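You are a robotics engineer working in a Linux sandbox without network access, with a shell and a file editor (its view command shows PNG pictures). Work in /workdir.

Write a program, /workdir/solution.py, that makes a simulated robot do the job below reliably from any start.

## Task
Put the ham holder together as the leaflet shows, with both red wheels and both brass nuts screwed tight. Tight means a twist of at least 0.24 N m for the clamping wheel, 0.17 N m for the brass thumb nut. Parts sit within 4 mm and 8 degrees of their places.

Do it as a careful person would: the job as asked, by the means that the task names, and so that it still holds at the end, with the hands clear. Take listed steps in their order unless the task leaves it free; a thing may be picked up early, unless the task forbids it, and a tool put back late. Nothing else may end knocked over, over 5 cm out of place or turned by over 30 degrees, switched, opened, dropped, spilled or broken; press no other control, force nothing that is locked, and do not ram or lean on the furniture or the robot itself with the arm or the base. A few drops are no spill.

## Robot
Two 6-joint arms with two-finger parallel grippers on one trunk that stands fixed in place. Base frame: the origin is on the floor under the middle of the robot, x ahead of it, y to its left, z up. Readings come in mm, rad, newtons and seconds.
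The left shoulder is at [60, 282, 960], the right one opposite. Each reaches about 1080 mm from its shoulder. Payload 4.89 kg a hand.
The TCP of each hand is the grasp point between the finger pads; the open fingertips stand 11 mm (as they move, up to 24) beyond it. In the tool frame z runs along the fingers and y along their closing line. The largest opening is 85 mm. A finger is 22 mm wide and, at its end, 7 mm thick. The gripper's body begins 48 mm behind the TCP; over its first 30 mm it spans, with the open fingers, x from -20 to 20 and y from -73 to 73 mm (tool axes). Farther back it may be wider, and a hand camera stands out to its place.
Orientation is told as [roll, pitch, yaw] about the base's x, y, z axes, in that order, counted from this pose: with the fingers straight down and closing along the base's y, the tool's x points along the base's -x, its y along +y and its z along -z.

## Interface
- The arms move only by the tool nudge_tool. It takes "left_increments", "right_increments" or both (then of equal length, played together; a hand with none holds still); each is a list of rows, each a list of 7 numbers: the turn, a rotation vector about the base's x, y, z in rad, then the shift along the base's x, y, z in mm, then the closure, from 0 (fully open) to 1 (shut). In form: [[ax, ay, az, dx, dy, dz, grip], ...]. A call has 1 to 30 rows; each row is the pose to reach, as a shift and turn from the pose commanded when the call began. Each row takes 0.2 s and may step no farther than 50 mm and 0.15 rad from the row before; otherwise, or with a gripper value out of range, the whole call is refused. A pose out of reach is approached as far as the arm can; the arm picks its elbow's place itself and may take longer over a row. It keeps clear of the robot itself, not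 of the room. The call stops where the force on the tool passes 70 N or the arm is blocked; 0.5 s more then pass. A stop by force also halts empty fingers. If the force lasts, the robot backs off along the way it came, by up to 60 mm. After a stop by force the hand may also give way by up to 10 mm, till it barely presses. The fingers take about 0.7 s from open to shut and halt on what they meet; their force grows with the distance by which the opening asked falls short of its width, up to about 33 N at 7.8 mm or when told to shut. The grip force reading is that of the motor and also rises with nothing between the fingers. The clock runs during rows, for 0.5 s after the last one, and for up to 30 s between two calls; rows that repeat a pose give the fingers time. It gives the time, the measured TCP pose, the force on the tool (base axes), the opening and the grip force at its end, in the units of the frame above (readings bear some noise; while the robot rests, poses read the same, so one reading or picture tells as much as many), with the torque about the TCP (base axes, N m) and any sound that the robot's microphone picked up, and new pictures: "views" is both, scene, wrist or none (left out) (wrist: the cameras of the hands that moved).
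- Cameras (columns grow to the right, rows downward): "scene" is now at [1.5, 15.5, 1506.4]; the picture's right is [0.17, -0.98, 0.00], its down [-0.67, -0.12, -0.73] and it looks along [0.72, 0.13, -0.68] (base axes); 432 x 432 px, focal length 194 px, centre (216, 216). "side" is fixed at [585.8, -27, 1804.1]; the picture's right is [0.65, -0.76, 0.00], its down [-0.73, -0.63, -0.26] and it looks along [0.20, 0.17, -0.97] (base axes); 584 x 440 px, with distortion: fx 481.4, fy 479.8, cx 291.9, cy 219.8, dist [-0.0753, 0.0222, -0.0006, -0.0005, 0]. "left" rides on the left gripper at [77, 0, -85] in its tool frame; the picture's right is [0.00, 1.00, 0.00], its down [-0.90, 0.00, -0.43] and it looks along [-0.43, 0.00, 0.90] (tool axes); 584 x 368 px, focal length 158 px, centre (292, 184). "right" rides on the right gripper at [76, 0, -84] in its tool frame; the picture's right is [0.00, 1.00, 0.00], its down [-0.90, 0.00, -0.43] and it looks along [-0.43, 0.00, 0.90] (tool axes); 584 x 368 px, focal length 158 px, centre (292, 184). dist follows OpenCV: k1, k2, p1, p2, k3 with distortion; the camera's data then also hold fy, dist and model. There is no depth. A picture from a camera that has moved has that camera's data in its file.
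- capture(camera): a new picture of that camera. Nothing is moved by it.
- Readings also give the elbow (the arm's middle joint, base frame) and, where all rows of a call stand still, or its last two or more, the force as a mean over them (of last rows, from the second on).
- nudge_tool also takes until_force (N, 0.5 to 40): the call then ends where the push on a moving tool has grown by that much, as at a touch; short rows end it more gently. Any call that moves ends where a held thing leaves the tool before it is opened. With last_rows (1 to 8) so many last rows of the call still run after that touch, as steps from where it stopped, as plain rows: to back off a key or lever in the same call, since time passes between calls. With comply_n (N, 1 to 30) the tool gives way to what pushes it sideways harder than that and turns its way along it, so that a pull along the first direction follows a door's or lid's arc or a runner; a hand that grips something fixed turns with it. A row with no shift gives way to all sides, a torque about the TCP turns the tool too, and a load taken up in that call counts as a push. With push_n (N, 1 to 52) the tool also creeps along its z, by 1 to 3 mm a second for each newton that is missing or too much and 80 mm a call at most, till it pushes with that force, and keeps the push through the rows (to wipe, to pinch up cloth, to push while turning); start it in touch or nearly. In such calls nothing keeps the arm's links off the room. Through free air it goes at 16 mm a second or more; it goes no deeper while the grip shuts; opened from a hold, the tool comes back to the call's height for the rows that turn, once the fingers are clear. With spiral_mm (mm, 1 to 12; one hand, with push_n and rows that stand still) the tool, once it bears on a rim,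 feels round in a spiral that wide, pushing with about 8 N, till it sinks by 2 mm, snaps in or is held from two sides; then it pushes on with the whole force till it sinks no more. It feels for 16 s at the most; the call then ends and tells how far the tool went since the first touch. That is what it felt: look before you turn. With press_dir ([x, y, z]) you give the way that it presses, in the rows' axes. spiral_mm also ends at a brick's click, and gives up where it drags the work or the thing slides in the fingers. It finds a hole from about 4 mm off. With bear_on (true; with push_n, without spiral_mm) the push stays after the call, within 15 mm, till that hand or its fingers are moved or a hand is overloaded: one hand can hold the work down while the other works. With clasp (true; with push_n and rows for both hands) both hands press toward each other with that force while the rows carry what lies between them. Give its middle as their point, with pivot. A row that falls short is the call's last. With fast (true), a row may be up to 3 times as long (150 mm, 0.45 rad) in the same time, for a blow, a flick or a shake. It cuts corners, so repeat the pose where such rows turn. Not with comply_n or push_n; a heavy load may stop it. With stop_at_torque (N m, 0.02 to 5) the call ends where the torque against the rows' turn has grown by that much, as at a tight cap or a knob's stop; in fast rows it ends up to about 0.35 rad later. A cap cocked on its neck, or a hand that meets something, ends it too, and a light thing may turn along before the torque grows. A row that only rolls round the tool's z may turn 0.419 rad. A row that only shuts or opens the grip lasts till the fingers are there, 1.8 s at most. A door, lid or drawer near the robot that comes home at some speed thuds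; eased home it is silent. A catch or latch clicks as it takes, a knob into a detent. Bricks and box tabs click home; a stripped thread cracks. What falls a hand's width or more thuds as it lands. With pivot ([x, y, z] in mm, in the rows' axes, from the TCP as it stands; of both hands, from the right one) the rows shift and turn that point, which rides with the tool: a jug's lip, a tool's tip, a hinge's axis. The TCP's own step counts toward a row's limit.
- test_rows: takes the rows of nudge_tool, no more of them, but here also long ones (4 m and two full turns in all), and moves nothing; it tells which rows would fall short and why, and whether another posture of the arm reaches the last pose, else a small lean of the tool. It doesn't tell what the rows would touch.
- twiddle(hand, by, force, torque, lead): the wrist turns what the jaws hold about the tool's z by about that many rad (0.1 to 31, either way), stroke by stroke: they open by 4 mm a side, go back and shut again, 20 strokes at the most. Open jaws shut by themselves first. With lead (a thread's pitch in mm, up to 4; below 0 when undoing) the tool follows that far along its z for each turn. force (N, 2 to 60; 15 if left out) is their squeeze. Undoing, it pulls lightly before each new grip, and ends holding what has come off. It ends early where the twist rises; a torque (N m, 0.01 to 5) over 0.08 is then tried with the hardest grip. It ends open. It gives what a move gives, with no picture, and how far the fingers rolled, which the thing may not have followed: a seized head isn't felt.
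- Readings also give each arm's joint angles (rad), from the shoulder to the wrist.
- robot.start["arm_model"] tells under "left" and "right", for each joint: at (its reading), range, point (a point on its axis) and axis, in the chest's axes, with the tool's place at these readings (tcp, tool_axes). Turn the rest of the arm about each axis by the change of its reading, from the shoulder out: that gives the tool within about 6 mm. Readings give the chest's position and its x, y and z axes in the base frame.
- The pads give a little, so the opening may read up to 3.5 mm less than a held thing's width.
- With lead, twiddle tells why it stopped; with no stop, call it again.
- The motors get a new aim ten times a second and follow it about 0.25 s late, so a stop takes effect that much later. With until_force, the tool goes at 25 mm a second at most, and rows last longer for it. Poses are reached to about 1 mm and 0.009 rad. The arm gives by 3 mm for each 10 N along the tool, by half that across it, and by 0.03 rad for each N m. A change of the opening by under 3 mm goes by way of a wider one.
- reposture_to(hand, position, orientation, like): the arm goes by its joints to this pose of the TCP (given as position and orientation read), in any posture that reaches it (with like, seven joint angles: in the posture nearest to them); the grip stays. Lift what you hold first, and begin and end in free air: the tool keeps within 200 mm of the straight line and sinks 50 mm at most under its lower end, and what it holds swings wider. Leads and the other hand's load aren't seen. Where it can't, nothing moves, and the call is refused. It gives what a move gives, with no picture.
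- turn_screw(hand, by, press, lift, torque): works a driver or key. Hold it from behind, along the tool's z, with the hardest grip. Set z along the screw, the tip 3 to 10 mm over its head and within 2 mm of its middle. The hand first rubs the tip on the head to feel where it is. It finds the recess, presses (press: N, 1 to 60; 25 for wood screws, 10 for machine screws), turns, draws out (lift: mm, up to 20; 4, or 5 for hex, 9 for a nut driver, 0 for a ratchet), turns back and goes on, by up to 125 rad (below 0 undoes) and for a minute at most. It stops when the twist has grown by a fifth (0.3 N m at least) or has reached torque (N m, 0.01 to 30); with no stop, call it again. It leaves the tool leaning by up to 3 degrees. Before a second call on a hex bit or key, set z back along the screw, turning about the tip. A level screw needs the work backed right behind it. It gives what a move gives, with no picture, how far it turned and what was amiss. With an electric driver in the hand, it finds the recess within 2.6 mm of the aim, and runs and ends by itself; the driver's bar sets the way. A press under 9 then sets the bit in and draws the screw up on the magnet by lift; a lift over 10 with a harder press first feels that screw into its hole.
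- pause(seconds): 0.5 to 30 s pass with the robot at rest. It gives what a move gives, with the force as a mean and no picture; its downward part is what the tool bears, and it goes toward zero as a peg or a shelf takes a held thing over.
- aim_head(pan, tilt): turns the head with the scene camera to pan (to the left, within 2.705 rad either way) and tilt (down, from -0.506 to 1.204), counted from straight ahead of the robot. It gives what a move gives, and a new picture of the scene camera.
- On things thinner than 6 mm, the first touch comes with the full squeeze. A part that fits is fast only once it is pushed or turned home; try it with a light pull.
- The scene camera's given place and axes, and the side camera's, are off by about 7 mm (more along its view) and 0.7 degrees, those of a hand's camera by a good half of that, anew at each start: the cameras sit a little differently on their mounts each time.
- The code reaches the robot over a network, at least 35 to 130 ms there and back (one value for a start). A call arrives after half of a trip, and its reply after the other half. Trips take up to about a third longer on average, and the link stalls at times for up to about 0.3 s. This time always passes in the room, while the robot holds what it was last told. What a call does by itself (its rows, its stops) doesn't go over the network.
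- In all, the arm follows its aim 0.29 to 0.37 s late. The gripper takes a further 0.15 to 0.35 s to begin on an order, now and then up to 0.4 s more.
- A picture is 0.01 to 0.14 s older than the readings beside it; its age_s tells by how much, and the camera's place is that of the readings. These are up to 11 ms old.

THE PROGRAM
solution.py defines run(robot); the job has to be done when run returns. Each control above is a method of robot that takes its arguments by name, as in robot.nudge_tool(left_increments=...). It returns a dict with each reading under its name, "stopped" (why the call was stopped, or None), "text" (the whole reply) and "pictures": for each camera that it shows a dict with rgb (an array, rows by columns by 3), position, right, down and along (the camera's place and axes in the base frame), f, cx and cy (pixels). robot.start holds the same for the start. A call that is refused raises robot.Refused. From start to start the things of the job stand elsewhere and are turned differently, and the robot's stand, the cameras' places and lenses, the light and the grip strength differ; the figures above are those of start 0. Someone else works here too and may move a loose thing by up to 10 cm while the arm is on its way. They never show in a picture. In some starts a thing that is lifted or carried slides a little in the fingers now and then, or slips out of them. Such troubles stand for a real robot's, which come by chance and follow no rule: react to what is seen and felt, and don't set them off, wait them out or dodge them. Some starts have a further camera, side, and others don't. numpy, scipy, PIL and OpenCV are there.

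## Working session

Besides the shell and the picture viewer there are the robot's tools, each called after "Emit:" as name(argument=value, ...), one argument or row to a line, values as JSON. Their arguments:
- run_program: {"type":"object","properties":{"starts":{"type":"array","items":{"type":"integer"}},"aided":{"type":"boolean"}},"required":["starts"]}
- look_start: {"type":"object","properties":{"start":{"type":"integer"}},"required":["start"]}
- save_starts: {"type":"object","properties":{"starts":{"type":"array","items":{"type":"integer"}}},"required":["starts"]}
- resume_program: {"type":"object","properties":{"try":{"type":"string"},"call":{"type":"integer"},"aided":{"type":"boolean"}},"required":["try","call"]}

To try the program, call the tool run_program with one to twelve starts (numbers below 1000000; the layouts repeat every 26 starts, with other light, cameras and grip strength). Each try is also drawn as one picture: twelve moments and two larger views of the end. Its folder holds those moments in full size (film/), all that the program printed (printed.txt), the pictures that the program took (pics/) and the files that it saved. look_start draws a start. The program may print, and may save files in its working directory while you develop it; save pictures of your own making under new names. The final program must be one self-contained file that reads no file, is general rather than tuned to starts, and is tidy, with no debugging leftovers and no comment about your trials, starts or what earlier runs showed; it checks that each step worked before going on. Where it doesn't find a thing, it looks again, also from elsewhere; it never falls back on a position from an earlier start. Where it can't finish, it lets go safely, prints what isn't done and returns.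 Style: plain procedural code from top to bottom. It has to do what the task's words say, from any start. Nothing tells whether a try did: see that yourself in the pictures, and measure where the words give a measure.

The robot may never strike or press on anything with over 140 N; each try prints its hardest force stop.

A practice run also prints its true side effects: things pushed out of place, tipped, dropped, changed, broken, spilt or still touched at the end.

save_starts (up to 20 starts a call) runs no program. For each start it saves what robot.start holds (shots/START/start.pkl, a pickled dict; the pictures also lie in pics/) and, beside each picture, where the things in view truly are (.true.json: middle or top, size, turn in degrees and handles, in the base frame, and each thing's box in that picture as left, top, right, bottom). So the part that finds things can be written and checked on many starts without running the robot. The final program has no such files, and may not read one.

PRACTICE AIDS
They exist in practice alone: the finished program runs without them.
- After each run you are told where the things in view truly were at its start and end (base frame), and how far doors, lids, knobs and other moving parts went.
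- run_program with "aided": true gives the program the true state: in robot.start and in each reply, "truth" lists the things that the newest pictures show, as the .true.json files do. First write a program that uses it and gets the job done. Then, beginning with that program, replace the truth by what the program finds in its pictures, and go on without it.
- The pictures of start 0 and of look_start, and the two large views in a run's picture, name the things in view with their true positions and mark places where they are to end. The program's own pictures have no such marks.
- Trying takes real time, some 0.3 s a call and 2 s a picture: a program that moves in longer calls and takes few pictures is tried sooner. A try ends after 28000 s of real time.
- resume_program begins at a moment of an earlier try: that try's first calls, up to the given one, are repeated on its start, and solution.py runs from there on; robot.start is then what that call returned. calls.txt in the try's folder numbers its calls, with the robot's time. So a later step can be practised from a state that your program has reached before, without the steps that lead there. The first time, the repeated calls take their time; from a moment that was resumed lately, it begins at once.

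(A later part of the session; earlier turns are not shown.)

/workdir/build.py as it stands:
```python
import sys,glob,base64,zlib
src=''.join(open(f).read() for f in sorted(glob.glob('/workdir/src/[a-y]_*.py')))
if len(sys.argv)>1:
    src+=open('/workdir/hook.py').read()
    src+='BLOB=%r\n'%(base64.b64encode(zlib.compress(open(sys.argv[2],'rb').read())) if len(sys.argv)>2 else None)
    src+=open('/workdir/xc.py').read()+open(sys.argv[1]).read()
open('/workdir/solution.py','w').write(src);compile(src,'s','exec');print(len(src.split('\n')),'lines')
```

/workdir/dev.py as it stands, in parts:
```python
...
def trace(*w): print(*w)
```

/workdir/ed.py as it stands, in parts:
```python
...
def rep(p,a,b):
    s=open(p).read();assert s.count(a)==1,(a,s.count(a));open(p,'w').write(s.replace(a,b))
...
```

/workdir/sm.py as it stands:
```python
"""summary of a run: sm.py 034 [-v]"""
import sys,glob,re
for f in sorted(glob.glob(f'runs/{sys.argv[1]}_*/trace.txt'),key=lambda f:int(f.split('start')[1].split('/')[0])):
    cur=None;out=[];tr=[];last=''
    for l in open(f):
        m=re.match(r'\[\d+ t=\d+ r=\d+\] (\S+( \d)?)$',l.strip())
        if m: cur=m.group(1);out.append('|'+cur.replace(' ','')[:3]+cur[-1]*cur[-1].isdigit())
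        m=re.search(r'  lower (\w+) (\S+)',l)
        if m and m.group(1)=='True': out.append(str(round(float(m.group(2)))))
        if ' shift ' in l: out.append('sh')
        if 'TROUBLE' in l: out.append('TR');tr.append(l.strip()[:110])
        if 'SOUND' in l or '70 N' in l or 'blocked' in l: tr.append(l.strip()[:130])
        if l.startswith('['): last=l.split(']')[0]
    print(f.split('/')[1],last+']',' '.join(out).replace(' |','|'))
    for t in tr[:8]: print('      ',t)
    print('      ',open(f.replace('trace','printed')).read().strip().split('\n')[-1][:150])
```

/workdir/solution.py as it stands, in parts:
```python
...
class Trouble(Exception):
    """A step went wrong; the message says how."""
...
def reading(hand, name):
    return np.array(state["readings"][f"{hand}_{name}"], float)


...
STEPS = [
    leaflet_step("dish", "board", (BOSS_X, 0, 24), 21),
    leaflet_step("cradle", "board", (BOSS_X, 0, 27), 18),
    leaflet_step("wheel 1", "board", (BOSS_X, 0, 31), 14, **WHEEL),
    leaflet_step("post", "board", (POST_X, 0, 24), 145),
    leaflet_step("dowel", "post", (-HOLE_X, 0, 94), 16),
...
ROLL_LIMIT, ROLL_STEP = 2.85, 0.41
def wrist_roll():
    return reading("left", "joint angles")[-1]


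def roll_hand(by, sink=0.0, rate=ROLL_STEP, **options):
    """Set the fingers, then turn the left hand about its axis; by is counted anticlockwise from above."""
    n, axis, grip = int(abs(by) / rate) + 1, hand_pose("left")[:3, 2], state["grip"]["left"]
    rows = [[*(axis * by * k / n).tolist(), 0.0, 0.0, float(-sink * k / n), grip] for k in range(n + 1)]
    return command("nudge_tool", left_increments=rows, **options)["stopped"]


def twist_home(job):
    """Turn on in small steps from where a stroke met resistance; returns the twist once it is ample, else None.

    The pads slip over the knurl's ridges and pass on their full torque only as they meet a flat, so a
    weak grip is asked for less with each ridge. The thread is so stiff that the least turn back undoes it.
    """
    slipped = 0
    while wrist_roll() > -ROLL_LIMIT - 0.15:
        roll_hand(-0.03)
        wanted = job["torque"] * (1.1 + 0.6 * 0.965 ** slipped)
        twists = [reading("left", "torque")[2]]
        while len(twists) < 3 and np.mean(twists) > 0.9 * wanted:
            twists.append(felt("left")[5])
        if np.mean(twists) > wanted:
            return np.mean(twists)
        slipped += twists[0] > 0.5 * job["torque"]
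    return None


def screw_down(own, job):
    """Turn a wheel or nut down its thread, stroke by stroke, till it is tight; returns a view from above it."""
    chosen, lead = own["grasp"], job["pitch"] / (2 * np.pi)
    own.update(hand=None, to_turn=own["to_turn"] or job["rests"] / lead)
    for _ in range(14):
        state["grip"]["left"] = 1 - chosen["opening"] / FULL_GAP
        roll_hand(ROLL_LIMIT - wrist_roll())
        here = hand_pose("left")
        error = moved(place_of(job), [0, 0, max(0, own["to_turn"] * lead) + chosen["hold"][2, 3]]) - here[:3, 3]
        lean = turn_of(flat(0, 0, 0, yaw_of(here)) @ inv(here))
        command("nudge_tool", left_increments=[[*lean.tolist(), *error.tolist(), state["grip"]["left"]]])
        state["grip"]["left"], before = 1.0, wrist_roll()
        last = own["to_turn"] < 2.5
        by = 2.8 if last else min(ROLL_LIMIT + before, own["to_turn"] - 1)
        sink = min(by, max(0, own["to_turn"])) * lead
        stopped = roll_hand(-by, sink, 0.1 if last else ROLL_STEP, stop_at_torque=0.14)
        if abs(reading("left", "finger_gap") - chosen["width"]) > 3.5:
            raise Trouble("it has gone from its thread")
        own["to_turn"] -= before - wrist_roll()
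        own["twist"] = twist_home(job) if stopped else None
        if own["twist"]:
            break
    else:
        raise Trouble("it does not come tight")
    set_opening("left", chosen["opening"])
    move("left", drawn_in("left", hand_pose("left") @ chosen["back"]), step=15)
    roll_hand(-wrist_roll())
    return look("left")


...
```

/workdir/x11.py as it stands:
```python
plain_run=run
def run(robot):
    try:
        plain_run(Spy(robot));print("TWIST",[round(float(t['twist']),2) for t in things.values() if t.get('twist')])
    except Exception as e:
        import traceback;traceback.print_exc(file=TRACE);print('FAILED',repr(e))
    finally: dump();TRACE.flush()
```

View /workdir/runs/060_start53/film.png

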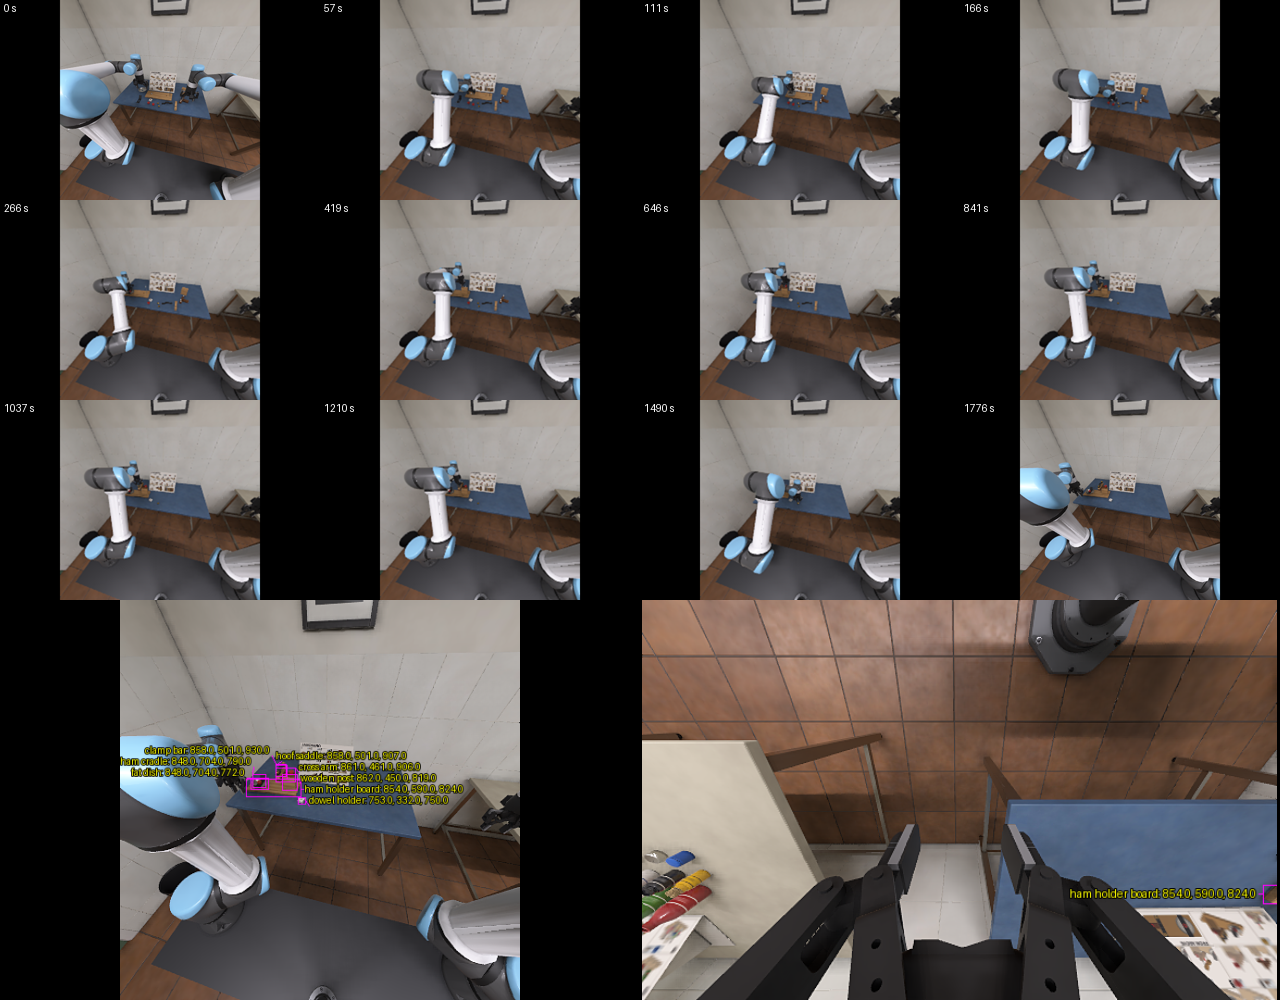

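```bash
cd /workdir; head -5 runs/060_start53/calls.txt | cut -c1-220; awk '{print}' runs/060_start53/calls.txt | cut -c1-120 | sed -n '170,200p'; python3 - <<'E'
import re
L=open('runs/060_start53/calls.txt').read().split('\n')
caps=[i for i,l in enumerate(L) if 'capture' in l]
print([(a,b) for a,b in zip(caps,caps[1:]) if b-a>25])
E
```

```text
1 2.4 s nudge_tool
2 4.9 s nudge_tool
3 6.0 s pause
4 6.0 s capture
5 8.2 s nudge_tool
170 329.2 s nudge_tool
171 329.3 s capture
172 334.4 s nudge_tool
173 335.5 s pause
174 335.6 s capture
175 338.1 s nudge_tool
176 340.4 s nudge_tool
177 340.5 s capture
178 341.6 s pause
179 347.7 s nudge_tool
180 348.8 s pause
181 354.9 s nudge_tool
182 355.9 s pause
183 362.1 s nudge_tool
184 363.1 s pause
185 369.2 s nudge_tool
186 370.3 s pause
187 375.9 s nudge_tool
188 375.9 s capture
189 377.5 s nudge_tool
190 379.0 s nudge_tool
191 379.1 s capture
192 383.9 s nudge_tool
193 384.9 s pause
194 385.0 s capture
195 387.7 s nudge_tool
196 387.8 s capture
197 389.9 s nudge_tool
198 390.8 s nudge_tool
199 391.7 s nudge_tool
200 393.4 s nudge_tool
[(96, 146), (273, 367), (417, 1025), (1033, 1232)]
```

```bash
cd /workdir; grep -l twiddle x*.py e*.py p*.py t*.py 2>/dev/null; grep -h "TWIST" runs/0[34]*/printed.txt | tail -40; cat xc.py; python3 build.py x11.py
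```

```text
x9.py
TWIST [0.45, 0.39, 0.25, 0.23]
TWIST [0.51, 0.38]
TWIST [0.55, 0.46, 0.29, 0.29]
TWIST [0.43, 0.38, 0.21, 0.27]
TWIST [0.74, 0.45, 0.26, 0.28]
TWIST [0.48, 0.4, 0.26, 0.24]
TWIST [0.42]
TWIST [0.43, 0.38]
TWIST [0.4, 0.38, 0.25, 0.29]
TWIST [0.44, 0.37, 0.21, 0.21]
TWIST [0.48, 0.37]
TWIST [0.47]
TWIST [0.6, 0.38, 0.28, 0.23]
TWIST [0.42, 0.37, 0.21, 0.2]
TWIST [0.51, 0.36, 0.24, 0.29]
TWIST [0.42, 0.36, 0.23, 0.25]
TWIST [0.4, 0.35, 0.21, 0.21]
TWIST [0.52, 0.37, 0.31, 0.25]
TWIST [0.41, 0.36, 0.23, 0.23]
TWIST [0.52, 0.38, 0.25, 0.27]
TWIST [0.49, 0.37, 0.26, 0.23]
TWIST [0.4, 0.34, 0.21, 0.23]
TWIST [0.67, 0.37, 0.28, 0.25]
TWIST [0.54, 0.39, 0.24, 0.24]
TWIST [0.5, 0.35, 0.23, 0.21]
TWIST [0.49, 0.41, 0.25, 0.24]
TWIST [0.48, 0.38, 0.25, 0.27]
TWIST [0.4, 0.43, 0.26, 0.23]
TWIST [0.46, 0.35, 0.24, 0.23]
TWIST [0.51, 0.36, 0.22, 0.21]
TWIST [0.46, 0.37, 0.22, 0.22]
TWIST [0.53, 0.43, 0.22, 0.21]
TWIST [0.49]
TWIST [0.46, 0.35, 0.24, 0.26]
TWIST [0.67, 0.4, 0.25, 0.25]
TWIST [0.63, 0.41, 0.25, 0.24]
TWIST [0.53, 0.4, 0.22, 0.21]
2050 lines
```

Emit:
run_program(
  starts=[53],
)

```text
start 53: the program ran to its end; ended at 1523 s after 1036 calls; force stops 0; side effects: none; picture: runs/061_start53/film.png
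truly, at the start (base frame, mm): ham holder board middle [876.0, 238.0, 824.0], turned -90.0 degrees; fat dish middle [963.0, 543.0, 748.0], turned -114.0 degrees; ham cradle middle [712.0, 498.0, 763.0], turned -90.0 degrees; wooden post middle [1001.0, -135.0, 795.0], turned -110.0 degrees; dowel middle [753.0, 332.0, 760.0], turned -106.0 degrees; cross arm middle [844.0, -145.0, 772.0], turned -107.0 degrees; hoof saddle middle [717.0, -30.0, 753.0], turned -89.0 degrees; clamp bar middle [744.0, 92.0, 750.0], turned 16.0 degrees; clamping wheel middle [679.0, 271.0, 750.0], turned -61.0 degrees; brass thumb nut middle [663.0, 188.0, 748.0], turned -65.0 degrees; clamping wheel middle [692.0, 343.0, 750.0], turned -92.0 degrees; brass thumb nut middle [713.0, 213.0, 748.0], turned -73.0 degrees; dowel holder middle [753.0, 332.0, 750.0], turned -106.0 degrees
truly, at the end (base frame, mm): ham holder board middle [854.0, 591.0, 824.0], turned -87.0 degrees; fat dish middle [848.0, 704.0, 772.0], turned -111.0 degrees; ham cradle middle [847.0, 705.0, 790.0], turned -87.0 degrees; wooden post middle [862.0, 450.0, 819.0], turned -87.0 degrees; dowel middle [860.0, 476.0, 874.0], turned -117.0 degrees; cross arm middle [861.0, 462.0, 906.0], turned -86.0 degrees; hoof saddle middle [859.0, 501.0, 907.0], turned -86.0 degrees; clamp bar middle [858.0, 500.0, 930.0], turned 94.0 degrees; clamping wheel middle [864.0, 426.0, 904.0], turned -74.0 degrees; brass thumb nut middle [799.0, 497.0, 933.0], turned -91.0 degrees; clamping wheel middle [847.0, 705.0, 781.0], turned -176.0 degrees; brass thumb nut middle [918.0, 505.0, 933.0], turned -105.0 degrees; dowel holder middle [753.0, 332.0, 750.0], turned -106.0 degrees
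cradle: it is not where it was
The ham holder is put together.
TWIST [0.41, 0.36, 0.19, 0.2]
```

```bash
cd /workdir; python3 clean.py; python3 sm.py 061; cat x9.py | head -60; awk '/\] nut 1$/,0' runs/061_start53/trace.txt | cut -c1-130 | head -190
```

```text
unused top-level: []
1967 lines
061_start53 [1034 t=1518 r=3292] |dis|cra TR|cra 3 0|whe1 7|pos sh 0|dow 0|arm sh 20 0|whe2 7|sad 0|bar 0|nut1 6|nut2 11 6
       [53 t=88 r=126] TROUBLE cradle: it is not where it was
       TWIST [0.41, 0.36, 0.19, 0.2]
def wyaw():
    look("left")
    return [t['yaw'] for t in DEV['truth'] if t['name']=='clamping wheel' and t['centre'][2]>770]
def run(robot):
    restore(robot,BLOB)
    own=things["wheel 1"];job=STEPS[2];H=hand_pose("left")
    move("left",flat(*place_of(job)[:2,3],place_of(job)[2,3]+28,yaw_of(H)),step=8)
    wyaw();print([t for t in DEV['truth'] if t['name']=='clamping wheel'][0])
    def hy(): return round(np.degrees(yaw_of(hand_pose("left"))),2)
    def fine(sign,n):
        out=[]
        for k in range(n):
            axis=hand_pose("left")[:3,2]
            command("nudge_tool",left_increments=[[*(axis*sign*0.0045).tolist(),0,0,0,1.0]])
            out.append((hy(),round(float(reading("left","torque")[2]),2)))
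        print('  fine',sign,*[f"{a:.1f}:{b}" for a,b in out],wyaw())
    for trial,tq in enumerate((0.36,0.5,None,None)):
        state["grip"]["left"]=1.0
        if tq:
            job['torque']=tq
            if trial==0: roll(-0.1)
            print('home',twist_home(job),hy(),wyaw())
            set_opening("left",48)
        else:
            roll(0.6);set_opening("left",48)
            r=command("twiddle",hand="left",by=3.0,force=15,torque=0.36,lead=1.25);print(r['text'][-90:].replace('\n','|'),hy())
        felt("left");w=wyaw();print('released',w)
        if not tq:
            roll(np.radians(wrap(w[0]+78+(-91.7)-hy(),30)))
        set_opening("left",0);print('regrip',hy(),reading("left","finger_gap"),wyaw())
        fine(1,12)
[413 t=716 r=1200] nut 1
[415 t=721 r=1206]   seen 0.91 [ 0.56  0.48 -0.  ] 0.78
[418 t=726 r=1212]   gap 24.2 20.8 [-0.6 -0.8 -0.8]
[419 t=726 r=1214]   in fingers 0.88 [ 0.03 -0.64 -0.  ] 0.0
[422 t=732 r=1226]   hold 0.85 [-0.03  0.11] free 0.85 0.05 [ 0.    0.11 -0.04] -0.0 24.2 -0.59
[422 t=732 r=1226]   assembly 0.88 [1.09 0.15 0.  ] -0.07
[424 t=737 r=1235]   lower False 8.81 [0.   0.22] [-0.34 -0.11 -0.16] [-0.5  0.7 -0.3]
[426 t=739 r=1244]   lower True 6.2 [-0.47  0.61] [-0.23 -0.11 -0.16] [-0.7 -0.1  0.9]
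[429 t=747 r=1265]   stroke 31.99 False [ 0.36 -0.37 -0.35] [ 3.1  5.2 -0.4] [0.16 0.02 0.  ] 23.5
[432 t=757 r=1293]   stroke 26.29 False [-0.04 -0.27 -0.76] [3.2 5.4 0. ] [ 0.18 -0.01  0.01] 24.1
[435 t=767 r=1318]   stroke 20.6 False [-0.14  0.13  0.64] [-1.3  2.8 -0.1] [-0.03 -0.03  0.01] 24.0
[438 t=776 r=1341]   stroke 14.9 False [ 0.06  0.23 -0.07] [-0.7  3.2  1.5] [ 0.03 -0.02  0.02] 24.2
[441 t=785 r=1369]   stroke 9.21 False [-0.34 -0.27 -0.48] [ 2.3  6.  -0.5] [ 0.05 -0.09  0.03] 24.3
[444 t=795 r=1399]   stroke 3.5 False [0.36 0.53 0.22] [-1.4  2.2 -0.6] [-0.05  0.03  0.04] 24.3
[447 t=803 r=1419]   stroke 1.0 False [-0.54  0.33  0.41] [-1.7  3.   0.2] [ 0.   -0.07  0.05] 24.6
[450 t=811 r=1444]   stroke -0.3 True [-0.04 -0.47 -0.59] [-0.3  1.3  0.7] [ 0.01  0.02 -0.16] 23.2
[451 t=812 r=1448]   twist [0.15] 0.29 1.53 23.2
[452 t=814 r=1452]   twist [0.14] 0.29 1.5 23.2
[453 t=815 r=1455]   twist [0.16] 0.28 1.47 23.2
[454 t=816 r=1459]   twist [0.17] 0.28 1.44 24.1
[455 t=817 r=1463]   twist [0.17] 0.28 1.41 24.1
[456 t=818 r=1466]   twist [0.23] 0.27 1.38 24.1
[457 t=819 r=1470]   twist [0.22] 0.27 1.35 24.1
[459 t=821 r=1476]   twist [0.25 0.11] 0.27 1.32 24.1
[460 t=822 r=1480]   twist [0.22] 0.26 1.29 24.1
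[461 t=824 r=1483]   twist [0.21] 0.26 1.26 24.3
[462 t=825 r=1486]   twist [0.19] 0.26 1.23 24.3
[463 t=826 r=1489]   twist [0.15] 0.26 1.2 24.3
[464 t=827 r=1493]   twist [0.17] 0.25 1.17 24.3
[465 t=828 r=1496]   twist [0.14] 0.25 1.14 24.3
[466 t=829 r=1499]   twist [0.15] 0.25 1.11 24.3
[467 t=830 r=1502]   twist [0.11] 0.25 1.07 24.3
[468 t=831 r=1505]   twist [0.11] 0.24 1.05 24.3
[469 t=832 r=1508]   twist [0.08] 0.24 1.02 24.3
[470 t=834 r=1511]   twist [0.08] 0.24 0.99 24.3
[471 t=834 r=1514]   twist [0.08] 0.24 0.95 24.3
[472 t=836 r=1517]   twist [0.02] 0.24 0.93 24.1
[473 t=837 r=1520]   twist [-0.01] 0.24 0.89 24.1
[474 t=838 r=1523]   twist [0.02] 0.24 0.87 24.1
[475 t=839 r=1526]   twist [0.1] 0.24 0.84 23.5
[476 t=840 r=1529]   twist [0.14] 0.24 0.81 23.5
[477 t=841 r=1532]   twist [0.17] 0.24 0.78 24.1
[478 t=842 r=1535]   twist [0.2] 0.24 0.75 24.1
[479 t=843 r=1537]   twist [0.21] 0.24 0.72 24.1
[480 t=844 r=1540]   twist [0.16] 0.23 0.69 24.3
[481 t=846 r=1543]   twist [0.2] 0.23 0.65 24.3
[482 t=847 r=1546]   twist [0.12] 0.23 0.63 24.3
[483 t=848 r=1548]   twist [0.17] 0.23 0.6 24.3
[484 t=849 r=1550]   twist [0.11] 0.23 0.57 24.3
[485 t=850 r=1553]   twist [0.11] 0.23 0.54 24.3
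[486 t=851 r=1556]   twist [0.07] 0.22 0.51 24.3
[487 t=852 r=1560]   twist [0.09] 0.22 0.48 24.3
[488 t=853 r=1563]   twist [0.08] 0.22 0.45 24.3
[489 t=854 r=1566]   twist [0.01] 0.22 0.42 24.3
[490 t=856 r=1570]   twist [0.02] 0.22 0.39 24.3
[491 t=857 r=1573]   twist [0.] 0.22 0.35 23.9
[492 t=858 r=1577]   twist [-0.01] 0.22 0.33 23.9
[493 t=859 r=1580]   twist [0.09] 0.22 0.3 23.9
[494 t=860 r=1584]   twist [0.12] 0.22 0.27 23.6
[495 t=861 r=1588]   twist [0.13] 0.22 0.24 23.6
[497 t=863 r=1596]   twist [0.21 0.12] 0.22 0.21 23.9
[498 t=864 r=1600]   twist [0.19] 0.22 0.18 23.9
[500 t=866 r=1607]   twist [0.22 0.13] 0.22 0.14 23.9
[502 t=869 r=1614]   twist [0.21 0.07] 0.22 0.12 24.3
[503 t=870 r=1618]   twist [0.16] 0.22 0.09 24.3
[504 t=871 r=1621]   twist [0.14] 0.21 0.06 24.3
[505 t=872 r=1625]   twist [0.12] 0.21 0.03 24.3
[506 t=873 r=1628]   twist [0.09] 0.21 0.0 24.3
[507 t=874 r=1632]   twist [0.05] 0.21 -0.04 24.3
[508 t=875 r=1636]   twist [0.12] 0.21 -0.07 24.3
[509 t=876 r=1639]   twist [0.13] 0.21 -0.09 24.3
[510 t=878 r=1642]   twist [0.08] 0.21 -0.12 24.3
[511 t=879 r=1646]   twist [0.03] 0.21 -0.15 24.3
[512 t=880 r=1649]   twist [0.03] 0.21 -0.18 24.2
[513 t=881 r=1653]   twist [-0.02] 0.21 -0.22 24.2
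[514 t=882 r=1656]   twist [0.05] 0.21 -0.24 24.2
[515 t=883 r=1660]   twist [0.09] 0.21 -0.27 23.5
[517 t=885 r=1667]   twist [0.2  0.11] 0.21 -0.3 23.5
[518 t=886 r=1671]   twist [0.17] 0.21 -0.33 24.0
[520 t=889 r=1678]   twist [0.23 0.12] 0.21 -0.36 24.0
[521 t=890 r=1681]   twist [0.15] 0.21 -0.39 24.0
[523 t=892 r=1688]   twist [0.21 0.13] 0.21 -0.42 24.4
[524 t=893 r=1690]   twist [0.18] 0.21 -0.45 24.4
[525 t=894 r=1693]   twist [0.1] 0.2 -0.48 24.4
[526 t=895 r=1696]   twist [0.12] 0.2 -0.51 24.4
[527 t=896 r=1699]   twist [0.06] 0.2 -0.54 24.4
[528 t=898 r=1703]   twist [0.12] 0.2 -0.58 24.4
[529 t=899 r=1706]   twist [0.13] 0.2 -0.6 24.4
[530 t=901 r=1713]   twist [0.04] 0.2 -0.64 24.4
[531 t=902 r=1717]   twist [0.06] 0.2 -0.66 24.4
[532 t=903 r=1721]   twist [0.03] 0.2 -0.69 24.4
[533 t=904 r=1724]   twist [0.07] 0.2 -0.73 24.4
[534 t=905 r=1727]   twist [-0.03] 0.2 -0.76 24.1
[535 t=906 r=1731]   twist [0.06] 0.2 -0.78 24.1
[536 t=908 r=1735]   twist [0.08] 0.2 -0.81 24.1
[537 t=909 r=1739]   twist [0.16] 0.2 -0.84 23.5
[538 t=910 r=1742]   twist [0.18] 0.2 -0.87 24.2
[540 t=912 r=1749]   twist [0.2  0.13] 0.2 -0.9 24.2
[542 t=914 r=1756]   twist [0.21 0.14] 0.2 -0.94 24.2
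[543 t=915 r=1759]   twist [0.17] 0.2 -0.96 24.2
[544 t=916 r=1763]   twist [0.15] 0.2 -0.99 24.4
[545 t=917 r=1766]   twist [0.17] 0.2 -1.02 24.4
[546 t=918 r=1769]   twist [0.17] 0.2 -1.06 24.4
[547 t=920 r=1772]   twist [0.11] 0.2 -1.08 24.4
[548 t=921 r=1775]   twist [0.1] 0.2 -1.11 24.4
[549 t=923 r=1781]   twist [0.12] 0.2 -1.15 24.4
[550 t=924 r=1784]   twist [0.11] 0.2 -1.17 24.4
[551 t=925 r=1788]   twist [0.05] 0.2 -1.21 24.4
[552 t=926 r=1791]   twist [0.03] 0.2 -1.23 24.4
[553 t=927 r=1794]   twist [0.03] 0.2 -1.27 24.4
[554 t=928 r=1797]   twist [0.05] 0.2 -1.29 24.1
[555 t=929 r=1800]   twist [-0.06] 0.2 -1.33 24.1
[556 t=930 r=1803]   twist [0.08] 0.2 -1.35 24.1
[557 t=932 r=1806]   twist [0.14] 0.2 -1.38 23.7
[558 t=933 r=1809]   twist [0.14] 0.2 -1.41 23.7
[561 t=936 r=1818]   twist [0.21 0.16 0.09] 0.2 -1.44 24.0
[564 t=939 r=1825]   twist [0.26 0.13 0.1 ] 0.2 -1.48 24.0
[565 t=940 r=1828]   twist [0.17] 0.2 -1.5 24.0
[566 t=941 r=1831]   twist [0.15] 0.2 -1.53 24.5
[568 t=944 r=1836]   twist [0.2  0.14] 0.2 -1.56 24.5
[570 t=946 r=1841]   twist [0.2  0.11] 0.19 -1.59 24.5
[571 t=947 r=1844]   twist [0.11] 0.19 -1.62 24.5
[572 t=948 r=1846]   twist [0.15] 0.19 -1.65 24.5
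[573 t=949 r=1848]   twist [0.09] 0.19 -1.68 24.5
[574 t=950 r=1851]   twist [0.08] 0.19 -1.72 24.5
[575 t=951 r=1853]   twist [0.11] 0.19 -1.74 24.5
[576 t=952 r=1855]   twist [0.04] 0.19 -1.78 24.5
[577 t=953 r=1857]   twist [0.07] 0.19 -1.8 24.5
[578 t=954 r=1860]   twist [0.06] 0.19 -1.83 23.7
[579 t=956 r=1862]   twist [-0.03] 0.19 -1.87 23.7
[580 t=957 r=1865]   twist [0.1] 0.19 -1.89 23.7
[581 t=958 r=1867]   twist [0.13] 0.19 -1.93 23.3
[582 t=959 r=1869]   twist [0.17] 0.19 -1.95 23.3
[585 t=962 r=1877]   twist [0.21 0.16 0.12] 0.19 -1.99 24.0
[588 t=965 r=1887]   twist [0.24 0.16 0.12] 0.19 -2.02 24.0
[591 t=969 r=1894]   twist [0.21 0.17 0.09] 0.19 -2.05 24.0
[594 t=972 r=1902]   twist [0.21 0.17 0.11] 0.19 -2.07 24.0
[595 t=973 r=1905]   twist [0.14] 0.19 -2.1 24.5
[597 t=975 r=1909]   twist [0.18 0.16] 0.19 -2.13 24.5
[598 t=976 r=1911]   twist [0.14] 0.19 -2.16 24.5
[599 t=977 r=1914]   twist [0.05] 0.19 -2.2 24.5
[600 t=978 r=1917]   twist [0.15] 0.19 -2.22 24.5
[601 t=980 r=1920]   twist [0.09] 0.19 -2.25 24.5
[602 t=981 r=1922]   twist [0.08] 0.19 -2.28 24.5
[603 t=982 r=1925]   twist [0.1] 0.19 -2.31 24.5
[604 t=983 r=1929]   twist [0.03] 0.19 -2.34 24.5
[605 t=984 r=1932]   twist [0.03] 0.19 -2.38 24.5
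[606 t=985 r=1934]   twist [0.] 0.19 -2.41 24.1
[607 t=986 r=1938]   twist [0.05] 0.19 -2.44 24.1
[608 t=987 r=1941]   twist [0.06] 0.19 -2.46 24.1
[610 t=990 r=1948]   twist [0.18 0.16] 0.19 -2.5 23.9
[613 t=993 r=1958]   twist [0.23 0.17 0.11] 0.19 -2.52 23.9
[616 t=996 r=1966]   twist [0.21 0.15 0.11] 0.19 -2.55 23.9
[619 t=999 r=1973]   twist [0.22 0.13 0.13] 0.19 -2.59 23.9
[621 t=1001 r=1978]   twist [0.2  0.14] 0.19 -2.61 23.9
[622 t=1002 r=1981]   twist [0.13] 0.19 -2.64 24.4
[624 t=1005 r=1986]   twist [0.2  0.13] 0.19 -2.68 24.4
[626 t=1007 r=1991]   twist [0.2 0.1] 0.19 -2.7 24.4
[627 t=1008 r=1994]   twist [0.15] 0.19 -2.74 24.4
[628 t=1009 r=1997]   twist [0.12] 0.19 -2.77 24.4
[629 t=1010 r=1999]   twist [0.07] 0.19 -2.8 24.4
[630 t=1011 r=2002]   twist [0.1] 0.19 -2.83 24.4
[631 t=1012 r=2005]   twist [0.06] 0.19 -2.85 24.4
[632 t=1013 r=2008]   twist [0.1] 0.19 -2.88 24.4
[633 t=1014 r=2010]   twist [0.05] 0.19 -2.92 24.4
[634 t=1016 r=2013]   twist [0.01] 0.19 -2.94 23.9
[635 t=1017 r=2016]   twist [-0.02] 0.19 -2.98 23.9
[636 t=1018 r=2020]   twist [0.08] 0.19 -3.0 23.9
[639 t=1025 r=2030]   stroke -0.44 True [-0.04 -1.07  0.05] [ 0.  -0.3 -0.5] [ 0.01 -0.01 -0.1 ] 23.7
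[640 t=1026 r=2033]   twist [0.23] 0.29 2.69 23.9
[641 t=1027 r=2036]   twist [0.25] 0.29 2.66 23.9
[642 t=1028 r=2039]   twist [0.21] 0.28 2.63 23.9
[643 t=1029 r=2041]   twist [0.2] 0.28 2.6 24.1
[644 t=1030 r=2044]   twist [0.18] 0.28 2.57 24.1
[645 t=1032 r=2047]   twist [0.17] 0.27 2.53 24.1
[646 t=1033 r=2050]   twist [0.15] 0.27 2.5 24.1
[647 t=1034 r=2053]   twist [0.15] 0.27 2.47 24.1
[648 t=1035 r=2056]   twist [0.12] 0.26 2.44 24.1
[649 t=1036 r=2058]   twist [0.09] 0.26 2.41 24.1
[650 t=1037 r=2060]   twist [0.1] 0.26 2.38 24.1
[651 t=1038 r=2063]   twist [0.09] 0.26 2.35 24.1
[652 t=1039 r=2066]   twist [0.04] 0.25 2.32 24.1
[653 t=1040 r=2069]   twist [0.03] 0.25 2.29 24.1
[654 t=1042 r=2071]   twist [-0.04] 0.25 2.26 23.7
[655 t=1043 r=2074]   twist [0.] 0.25 2.23 23.7
[656 t=1044 r=2077]   twist [0.12] 0.25 2.2 23.5
[657 t=1045 r=2080]   twist [0.15] 0.25 2.17 23.5
[658 t=1046 r=2082]   twist [0.19] 0.25 2.15 23.9
[659 t=1047 r=2085]   twist [0.21] 0.25 2.12 23.9
[661 t=1049 r=2090]   twist [0.26 0.17] 0.24 2.09 23.9
```

```bash
cd /workdir; nproc; uptime; free -m; top -bn1 | head -15; python3 sm.py 044 | grep '^044' | cut -c1-50; python3 - <<'E'
import time,numpy as np
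t=time.time();s=0
for i in range(10**7): s+=i
print('py loop',time.time()-t)
a=np.random.rand(1000,1000);t=time.time();a@a;print('matmul',time.time()-t)
E
grep -E "CHECKPOINT" runs/061_start53/trace.txt; grep -E "CHECKPOINT" runs/044_start40/trace.txt; ls -l --time-style=full-iso runs/044_*/printed.txt runs/060*/ runs/061*/printed.txt | cut -c30-
```

```text
2
 12:47:20 up  1:13,  0 users,  load average: 0.25, 0.08, 0.02
               total        used        free      shared  buff/cache   available
Mem:            3984         332        3694          13         163        3652
Swap:              0           0           0
top - 12:47:20 up  1:13,  0 users,  load average: 0.25, 0.08, 0.02
Tasks: 82 total, 1 running, 81 sleep, 0 d-sleep, 0 stopped, 0 zombie
%Cpu(s):  2.4 us,  0.0 sy,  0.0 ni, 97.6 id,  0.0 wa,  0.0 hi,  0.0 si,  0.0 st 
MiB Mem :   3984.8 total,   3693.7 free,    333.3 used,    163.9 buff/cache     
MiB Swap:      0.0 total,      0.0 free,      0.0 used.   3651.5 avail Mem 

  PID USER      PR  NI    VIRT    RES    SHR S  %CPU  %MEM     TIME+ COMMAND
    1 root      10 -10   65160  12948  10188 S   0.0   0.3   0:20.21 process_a+
    2 root      20   0       0      0      0 S   0.0   0.0   0:00.00 kthreadd
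    3 root      20   0       0      0      0 S   0.0   0.0   0:00.00 pool_work+
    4 root       0 -20       0      0      0 I   0.0   0.0   0:00.00 kworker/R+
    5 root       0 -20       0      0      0 I   0.0   0.0   0:00.00 kworker/R+
    6 root       0 -20       0      0      0 I   0.0   0.0   0:00.00 kworker/R+
    7 root       0 -20       0      0      0 I   0.0   0.0   0:00.00 kworker/R+
    8 root       0 -20       0      0      0 I   0.0   0.0   0:00.00 kworker/R+
044_start39 [569 t=1071 r=1492] |dis 0|cra 0|whe1 
044_start40 [545 t=980 r=1426] |dis -1|cra 3 0|whe
044_start41 [617 t=1049 r=1568] |dis|cra 0|whe1 8|
044_start42 [660 t=1168 r=1797] |dis 1|cra 4 3 0|w
044_start43 [683 t=1177 r=1789] |dis TR|dis|cra 0|
044_start44 [607 t=1086 r=1603] |dis|cra 0|whe1 9 
044_start45 [649 t=1126 r=1687] |dis|cra 0|whe1 8|
044_start46 [414 t=950 r=1128] |dis|cra -1|whe1 8|
044_start47 [539 t=956 r=1402] |dis -2|cra 0|whe1 
044_start48 [497 t=934 r=1330] |dis -1|cra 0|whe1 
044_start49 [542 t=955 r=1431] |dis 0|cra 0|whe1 8
044_start50 [712 t=1124 r=1861] |dis TR|dis|cra 0|
py loop 0.6565086841583252
matmul 0.021424531936645508
[35 t=56 r=75] CHECKPOINT 0 35
[51 t=85 r=121] CHECKPOINT 1 51
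[84 t=141 r=215] CHECKPOINT 2 84
[200 t=325 r=667] CHECKPOINT 3 200
[247 t=422 r=781] CHECKPOINT 4 247
[269 t=456 r=813] CHECKPOINT 5 269
[306 t=524 r=883] CHECKPOINT 6 306
[373 t=650 r=1094] CHECKPOINT 7 373
[396 t=689 r=1153] CHECKPOINT 8 396
[413 t=716 r=1200] CHECKPOINT 9 413
[871 t=1284 r=2703] CHECKPOINT 10 871
[1034 t=1518 r=3292] CHECKPOINT 11 1034
[35 t=64 r=80] CHECKPOINT 0 35
[55 t=98 r=112] CHECKPOINT 1 55
[76 t=130 r=151] CHECKPOINT 2 76
[158 t=290 r=394] CHECKPOINT 3 158
[203 t=384 r=482] CHECKPOINT 4 203
[228 t=421 r=521] CHECKPOINT 5 228
[267 t=491 r=596] CHECKPOINT 6 267
[329 t=612 r=773] CHECKPOINT 7 329
[353 t=653 r=819] CHECKPOINT 8 353
[377 t=689 r=862] CHECKPOINT 9 377
[476 t=851 r=1179] CHECKPOINT 10 476
[545 t=980 r=1426] CHECKPOINT 11 545
 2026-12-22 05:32:20.324702226 +0000 runs/044_start39/printed.txt
 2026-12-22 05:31:45.836702226 +0000 runs/044_start40/printed.txt
 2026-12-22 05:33:34.884896905 +0000 runs/044_start41/printed.txt
 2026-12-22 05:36:56.665761523 +0000 runs/044_start42/printed.txt
 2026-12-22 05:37:37.568702226 +0000 runs/044_start43/printed.txt
 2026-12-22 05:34:07.572702226 +0000 runs/044_start44/printed.txt
 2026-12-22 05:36:02.104702226 +0000 runs/044_start45/printed.txt
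 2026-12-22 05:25:58.596702226 +0000 runs/044_start46/printed.txt
 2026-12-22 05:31:15.317449894 +0000 runs/044_start47/printed.txt
 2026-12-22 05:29:38.212702226 +0000 runs/044_start48/printed.txt
 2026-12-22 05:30:50.416702226 +0000 runs/044_start49/printed.txt
 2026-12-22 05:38:02.532702226 +0000 runs/044_start50/printed.txt
 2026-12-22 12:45:29.763234099 +0000 runs/061_start53/printed.txt



806 1970-01-01 00:00:00.000000000 +0000 calls.txt
744 1970-01-01 00:00:00.000000000 +0000 film.png
 32 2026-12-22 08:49:08.446977929 +0000 printed.txt
198 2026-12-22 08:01:27.300464401 +0000 solution.py
```

```bash
cd /workdir; python3 - <<'E'
import glob,re,numpy as np
G={};P={}
for f in sorted(glob.glob('runs/*/trace.txt')):
    s=int(f.split('start')[1].split('/')[0]);t=open(f).read()
    g=[float(m.group(1)) for m in re.finditer(r'  gap 2[345]\.\d+ (\S+) ',t)]
    if g:
        G[s]=np.median(g)
        if '] nut 1\n' in t:
            u=t[t.index('] nut 1\n'):]
            tw=[float(m.group(1)) for m in re.finditer(r'  twist \[\s*(-?[\d.]+)',u)]
            if len(tw)>5:
                m=np.convolve(tw,np.ones(3)/3,'valid');P[s]=(len(tw),round(m.max(),3))
for s in sorted(G,key=G.get): print(s,G[s],P.get(s),end=' | ')
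E
echo; grep "twist" runs/061_start53/trace.txt | head -60 | cut -c1-90 | awk '{printf "%s ", $0; if (NR%2==0) print ""}'
```

```text
53 21.1 (433, np.float64(0.24)) | 27 22.25 (207, np.float64(0.273)) | 50 22.7 (199, np.float64(0.27)) | 23 23.6 (383, np.float64(0.267)) | 30 24.7 (111, np.float64(0.29)) | 38 24.7 (140, np.float64(0.277)) | 44 24.75 (88, np.float64(0.3)) | 43 25.5 (110, np.float64(0.303)) | 3 25.799999999999997 (96, np.float64(0.293)) | 6 25.950000000000003 (120, np.float64(0.287)) | 14 25.950000000000003 (106, np.float64(0.317)) | 13 26.0 (112, np.float64(0.32)) | 1 26.35 (91, np.float64(0.32)) | 45 26.75 (99, np.float64(0.337)) | 35 28.0 (93, np.float64(0.29)) | 41 28.05 (75, np.float64(0.337)) | 7 28.5 (69, np.float64(0.36)) | 15 28.8 (89, np.float64(0.317)) | 11 30.7 (86, np.float64(0.36)) | 37 30.75 (62, np.float64(0.35)) | 19 31.9 (90, np.float64(0.347)) | 17 32.65 (114, np.float64(0.333)) | 5 33.1 (66, np.float64(0.33)) | 12 33.2 (87, np.float64(0.363)) | 32 33.599999999999994 (59, np.float64(0.343)) | 4 33.75 (109, np.float64(0.3)) | 2 34.05 (41, np.float64(0.383)) | 34 34.849999999999994 (69, np.float64(0.357)) | 48 34.85 (33, np.float64(0.383)) | 29 36.65 (69, np.float64(0.35)) | 47 36.75 (47, np.float64(0.36)) | 9 36.95 (50, np.float64(0.41)) | 21 37.0 (31, np.float64(0.377)) | 42 37.05 (58, np.float64(0.387)) | 49 37.5 (43, np.float64(0.357)) | 39 37.55 (37, np.float64(0.36)) | 26 37.650000000000006 (43, np.float64(0.363)) | 16 37.9 (36, np.float64(0.36)) | 22 38.05 (35, np.float64(0.38)) | 31 38.15 (39, np.float64(0.37)) | 10 40.55 (32, np.float64(0.403)) | 18 42.5 (38, np.float64(0.327)) | 33 42.5 (37, np.float64(0.377)) | 28 42.95 (43, np.float64(0.363)) | 40 43.05 (40, np.float64(0.387)) | 36 43.9 (46, np.float64(0.34)) | 8 44.95 (32, np.float64(0.413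)) | 
[138 t=257 r=466]   twist [0.22] 0.41 2.0 33.2 [139 t=258 r=469]   twist [0.26] 0.4 1.97 33.2 
[140 t=259 r=472]   twist [0.26] 0.4 1.94 33.2 [141 t=260 r=475]   twist [0.26] 0.39 1.91 33.2 
[142 t=261 r=479]   twist [0.31] 0.39 1.88 33.2 [143 t=262 r=482]   twist [0.03] 0.38 1.84 33.2 
[144 t=264 r=486]   twist [0.03] 0.38 1.81 33.2 [145 t=265 r=489]   twist [0.01] 0.38 1.78 33.2 
[146 t=266 r=492]   twist [0.06] 0.38 1.75 33.2 [147 t=267 r=496]   twist [0.06] 0.38 1.72 33.2 
[148 t=268 r=499]   twist [0.02] 0.38 1.7 33.2 [149 t=269 r=502]   twist [0.06] 0.38 1.66 33.2 
[150 t=270 r=505]   twist [0.07] 0.38 1.64 33.2 [151 t=271 r=509]   twist [-0.01] 0.38 1.6 33.2 
[152 t=272 r=512]   twist [0.05] 0.38 1.57 33.2 [153 t=274 r=515]   twist [0.03] 0.38 1.54 33.2 
[154 t=275 r=518]   twist [0.04] 0.38 1.51 33.2 [155 t=276 r=522]   twist [0.05] 0.38 1.48 33.2 
[156 t=277 r=525]   twist [0.03] 0.38 1.46 33.2 [157 t=278 r=529]   twist [0.04] 0.38 1.42 33.2 
[158 t=279 r=532]   twist [0.04] 0.38 1.4 33.2 [159 t=280 r=535]   twist [0.05] 0.38 1.36 33.2 
[160 t=281 r=538]   twist [0.07] 0.38 1.33 33.2 [161 t=282 r=541]   twist [0.] 0.38 1.3 33.2 
[162 t=284 r=544]   twist [0.02] 0.38 1.27 33.2 [163 t=285 r=547]   twist [0.04] 0.38 1.24 33.2 
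[164 t=286 r=550]   twist [0.02] 0.38 1.21 33.2 [165 t=287 r=553]   twist [0.02] 0.38 1.18 33.2 
[166 t=288 r=556]   twist [-0.01] 0.38 1.15 33.2 [167 t=289 r=559]   twist [0.05] 0.38 1.12 33.2 
[168 t=290 r=562]   twist [0.] 0.38 1.09 33.2 [169 t=291 r=565]   twist [0.03] 0.38 1.06 33.2 
[170 t=292 r=569]   twist [0.04] 0.38 1.03 33.2 [171 t=294 r=573]   twist [0.02] 0.38 1.0 33.2 
[172 t=295 r=577]   twist [0.04] 0.38 0.97 33.2 [173 t=296 r=580]   twist [0.03] 0.38 0.94 33.2 
[174 t=297 r=584]   twist [0.06] 0.38 0.92 33.2 [175 t=298 r=588]   twist [0.01] 0.38 0.88 33.2 
[176 t=299 r=592]   twist [0.02] 0.38 0.85 33.2 [177 t=300 r=595]   twist [0.] 0.38 0.82 33.2 
[178 t=302 r=599]   twist [0.04] 0.38 0.79 33.2 [179 t=303 r=603]   twist [0.07] 0.38 0.76 33.2 
[180 t=304 r=606]   twist [0.03] 0.38 0.73 33.2 [181 t=305 r=610]   twist [0.03] 0.38 0.7 33.2 
[182 t=306 r=613]   twist [0.06] 0.38 0.67 33.2 [183 t=307 r=617]   twist [0.06] 0.38 0.64 33.2 
[184 t=308 r=620]   twist [0.04] 0.38 0.61 33.2 [185 t=309 r=624]   twist [0.01] 0.38 0.58 33.2 
[186 t=310 r=627]   twist [0.04] 0.38 0.55 33.2 [187 t=312 r=632]   twist [0.04] 0.38 0.52 33.2 
[188 t=313 r=635]   twist [0.02] 0.38 0.49 33.2 [189 t=314 r=639]   twist [0.04] 0.38 0.46 33.2 
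[190 t=315 r=643]   twist [0.07] 0.38 0.43 33.2 [191 t=316 r=647]   twist [0.04] 0.38 0.4 33.2 
[192 t=317 r=650]   twist [0.04] 0.38 0.37 33.2 [193 t=318 r=653]   twist [0.27] 0.38 0.35 33.2 
[196 t=321 r=661]   twist [0.41 0.38 0.45] 0.38 0.32 33.2 [346 t=620 r=1026]   twist [0.13] 0.41 1.78 33.1 
[347 t=622 r=1028]   twist [0.16] 0.4 1.75 33.1 [348 t=623 r=1031]   twist [0.14] 0.4 1.72 33.1 
```

```bash
cd /workdir; cat ed.py; python3 - <<'E'
exec(open('ed.py').read())
rep(F,'''    slipped = 0
    while wrist_roll() > -ROLL_LIMIT - 0.15:
        roll_hand(-0.03)
        wanted = job["torque"] * (1.1 + 0.6 * 0.965 ** slipped)
        twists = [reading("left", "torque")[2]]
        while len(twists) < 3 and np.mean(twists) > 0.9 * wanted:
            twists.append(felt("left")[5])
        trace("  twist", np.array(twists), wanted, wrist_roll(), reading("left", "finger_gap"))
        if np.mean(twists) > wanted:
            return np.mean(twists)
        slipped += twists[0] > 0.5 * job["torque"]
    return None
''','''    slipped, steps = 0, [0.0, 0.0]
    while wrist_roll() > -ROLL_LIMIT - 0.15:
        roll_hand(-0.03)
        wanted = job["torque"] * (1.1 + 0.6 * 0.96 ** slipped)
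        steps.append(reading("left", "torque")[2])
        at_rest = steps[-1:]
        while len(at_rest) < 3 and np.mean(at_rest) > 0.9 * wanted:
            at_rest.append(felt("left")[5])
        twist = max(np.mean(at_rest), np.mean(steps[-3:]))
        trace("  twist", np.array(at_rest), wanted, wrist_roll(), reading("left", "finger_gap"))
        if twist > wanted:
            return twist
        slipped += steps[-1] > 0.5 * job["torque"]
    return None
''')
rep(F,'''    weak grip is asked for less with each ridge. The thread is so stiff that the least turn back undoes it.
''','''    weak grip is asked for less margin with each ridge. The twist is a mean of three readings, since one
    alone is noisy. The thread is so stiff that the least turn back undoes it.
''')
rep(F,'''        raise Trouble("it does not come tight")
''','''        raise Trouble("it does not come tight")
    print(f"{job['name']}: tightened with {own['twist']:.2f} N m")
''')
E
diff -r src src_v7; python3 clean.py; python3 - <<'E'
# replay of recorded torque readings through the new check
import re,glob,numpy as np,solution as S
out=[]
for f in sorted(glob.glob('runs/061*/trace.txt')+glob.glob('runs/044*/trace.txt')):
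    t=open(f).read()
    for k,(name,nxt) in enumerate((('nut 1','nut 2'),('nut 2',None))):
        if f'] {name}\n' not in t: continue
        u=t[t.index(f'] {name}\n'):]
        if nxt: u=u[:u.index(f'] {nxt}\n')]
        rows=[[float(x) for x in m.group(1).split()] for m in re.finditer(r'  twist \[([^\]]*)\]',u)]
        st=dict(i=-1,j=0)
        def roll(by): st['i']+=1;st['j']=0
        def felt(h): st['j']+=1;r=rows[st['i']];return [0]*5+[r[min(st['j'],len(r)-1)]*(1 if st['j']<len(r) else .7)]
        S.roll_hand=roll;S.felt=felt;S.reading=lambda h,n:[0,0,rows[st['i']][0]];S.wrist_roll=lambda:0 if st['i']<len(rows)-1 else -9
        r=S.twist_home(S.STEPS[-1]);out.append(f"{len(rows)}->{st['i']+1}:{r and round(r,2)}")
print(*out)
E
cp solution.py clean_v8.py
```

```text
def sub(p,a,b,new):
    s=open(p).read();i=s.index(a);j=s.index(b,i) if b else len(s)
    open(p,'w').write(s[:i]+new+s[j:])
def rep(p,a,b):
    s=open(p).read();assert s.count(a)==1,(a,s.count(a));open(p,'w').write(s.replace(a,b))
A,B,C,D,E,F,G=['/workdir/src/'+n+'.py' for n in 'a_models b_vision c_search d_motion e_grasps f_steps g_run'.split()]
diff -r src/f_steps.py src_v7/f_steps.py
275,276c275
<     weak grip is asked for less margin with each ridge. The twist is a mean of three readings, since one
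<     alone is noisy. The thread is so stiff that the least turn back undoes it.
---
>     weak grip is asked for less with each ridge. The thread is so stiff that the least turn back undoes it.
278c277
<     slipped, steps = 0, [0.0, 0.0]
---
>     slipped = 0
281,290c280,287
<         wanted = job["torque"] * (1.1 + 0.6 * 0.96 ** slipped)
<         steps.append(reading("left", "torque")[2])
<         at_rest = steps[-1:]
<         while len(at_rest) < 3 and np.mean(at_rest) > 0.9 * wanted:
<             at_rest.append(felt("left")[5])
<         twist = max(np.mean(at_rest), np.mean(steps[-3:]))
<         trace("  twist", np.array(at_rest), wanted, wrist_roll(), reading("left", "finger_gap"))
<         if twist > wanted:
<             return twist
<         slipped += steps[-1] > 0.5 * job["torque"]
---
>         wanted = job["torque"] * (1.1 + 0.6 * 0.965 ** slipped)
>         twists = [reading("left", "torque")[2]]
>         while len(twists) < 3 and np.mean(twists) > 0.9 * wanted:
>             twists.append(felt("left")[5])
>         trace("  twist", np.array(twists), wanted, wrist_roll(), reading("left", "finger_gap"))
>         if np.mean(twists) > wanted:
>             return np.mean(twists)
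>         slipped += twists[0] > 0.5 * job["torque"]
319d315
<     print(f"{job['name']}: tightened with {own['twist']:.2f} N m")
unused top-level: []
1971 lines
15->10:0.27 22->17:0.26 29->8:0.27 11->8:0.28 42->17:0.25 33->12:0.31 25->20:0.25 33->8:0.3 53->11:0.29 57->17:0.26 43->22:0.25 45->24:0.27 44->19:0.24 55->16:0.28 23->19:0.24 24->9:0.27 18->16:0.25 15->10:0.27 20->15:0.25 23->19:0.26 85->10:0.27 114->21:0.25 333->101:0.2 100->64:0.22
```

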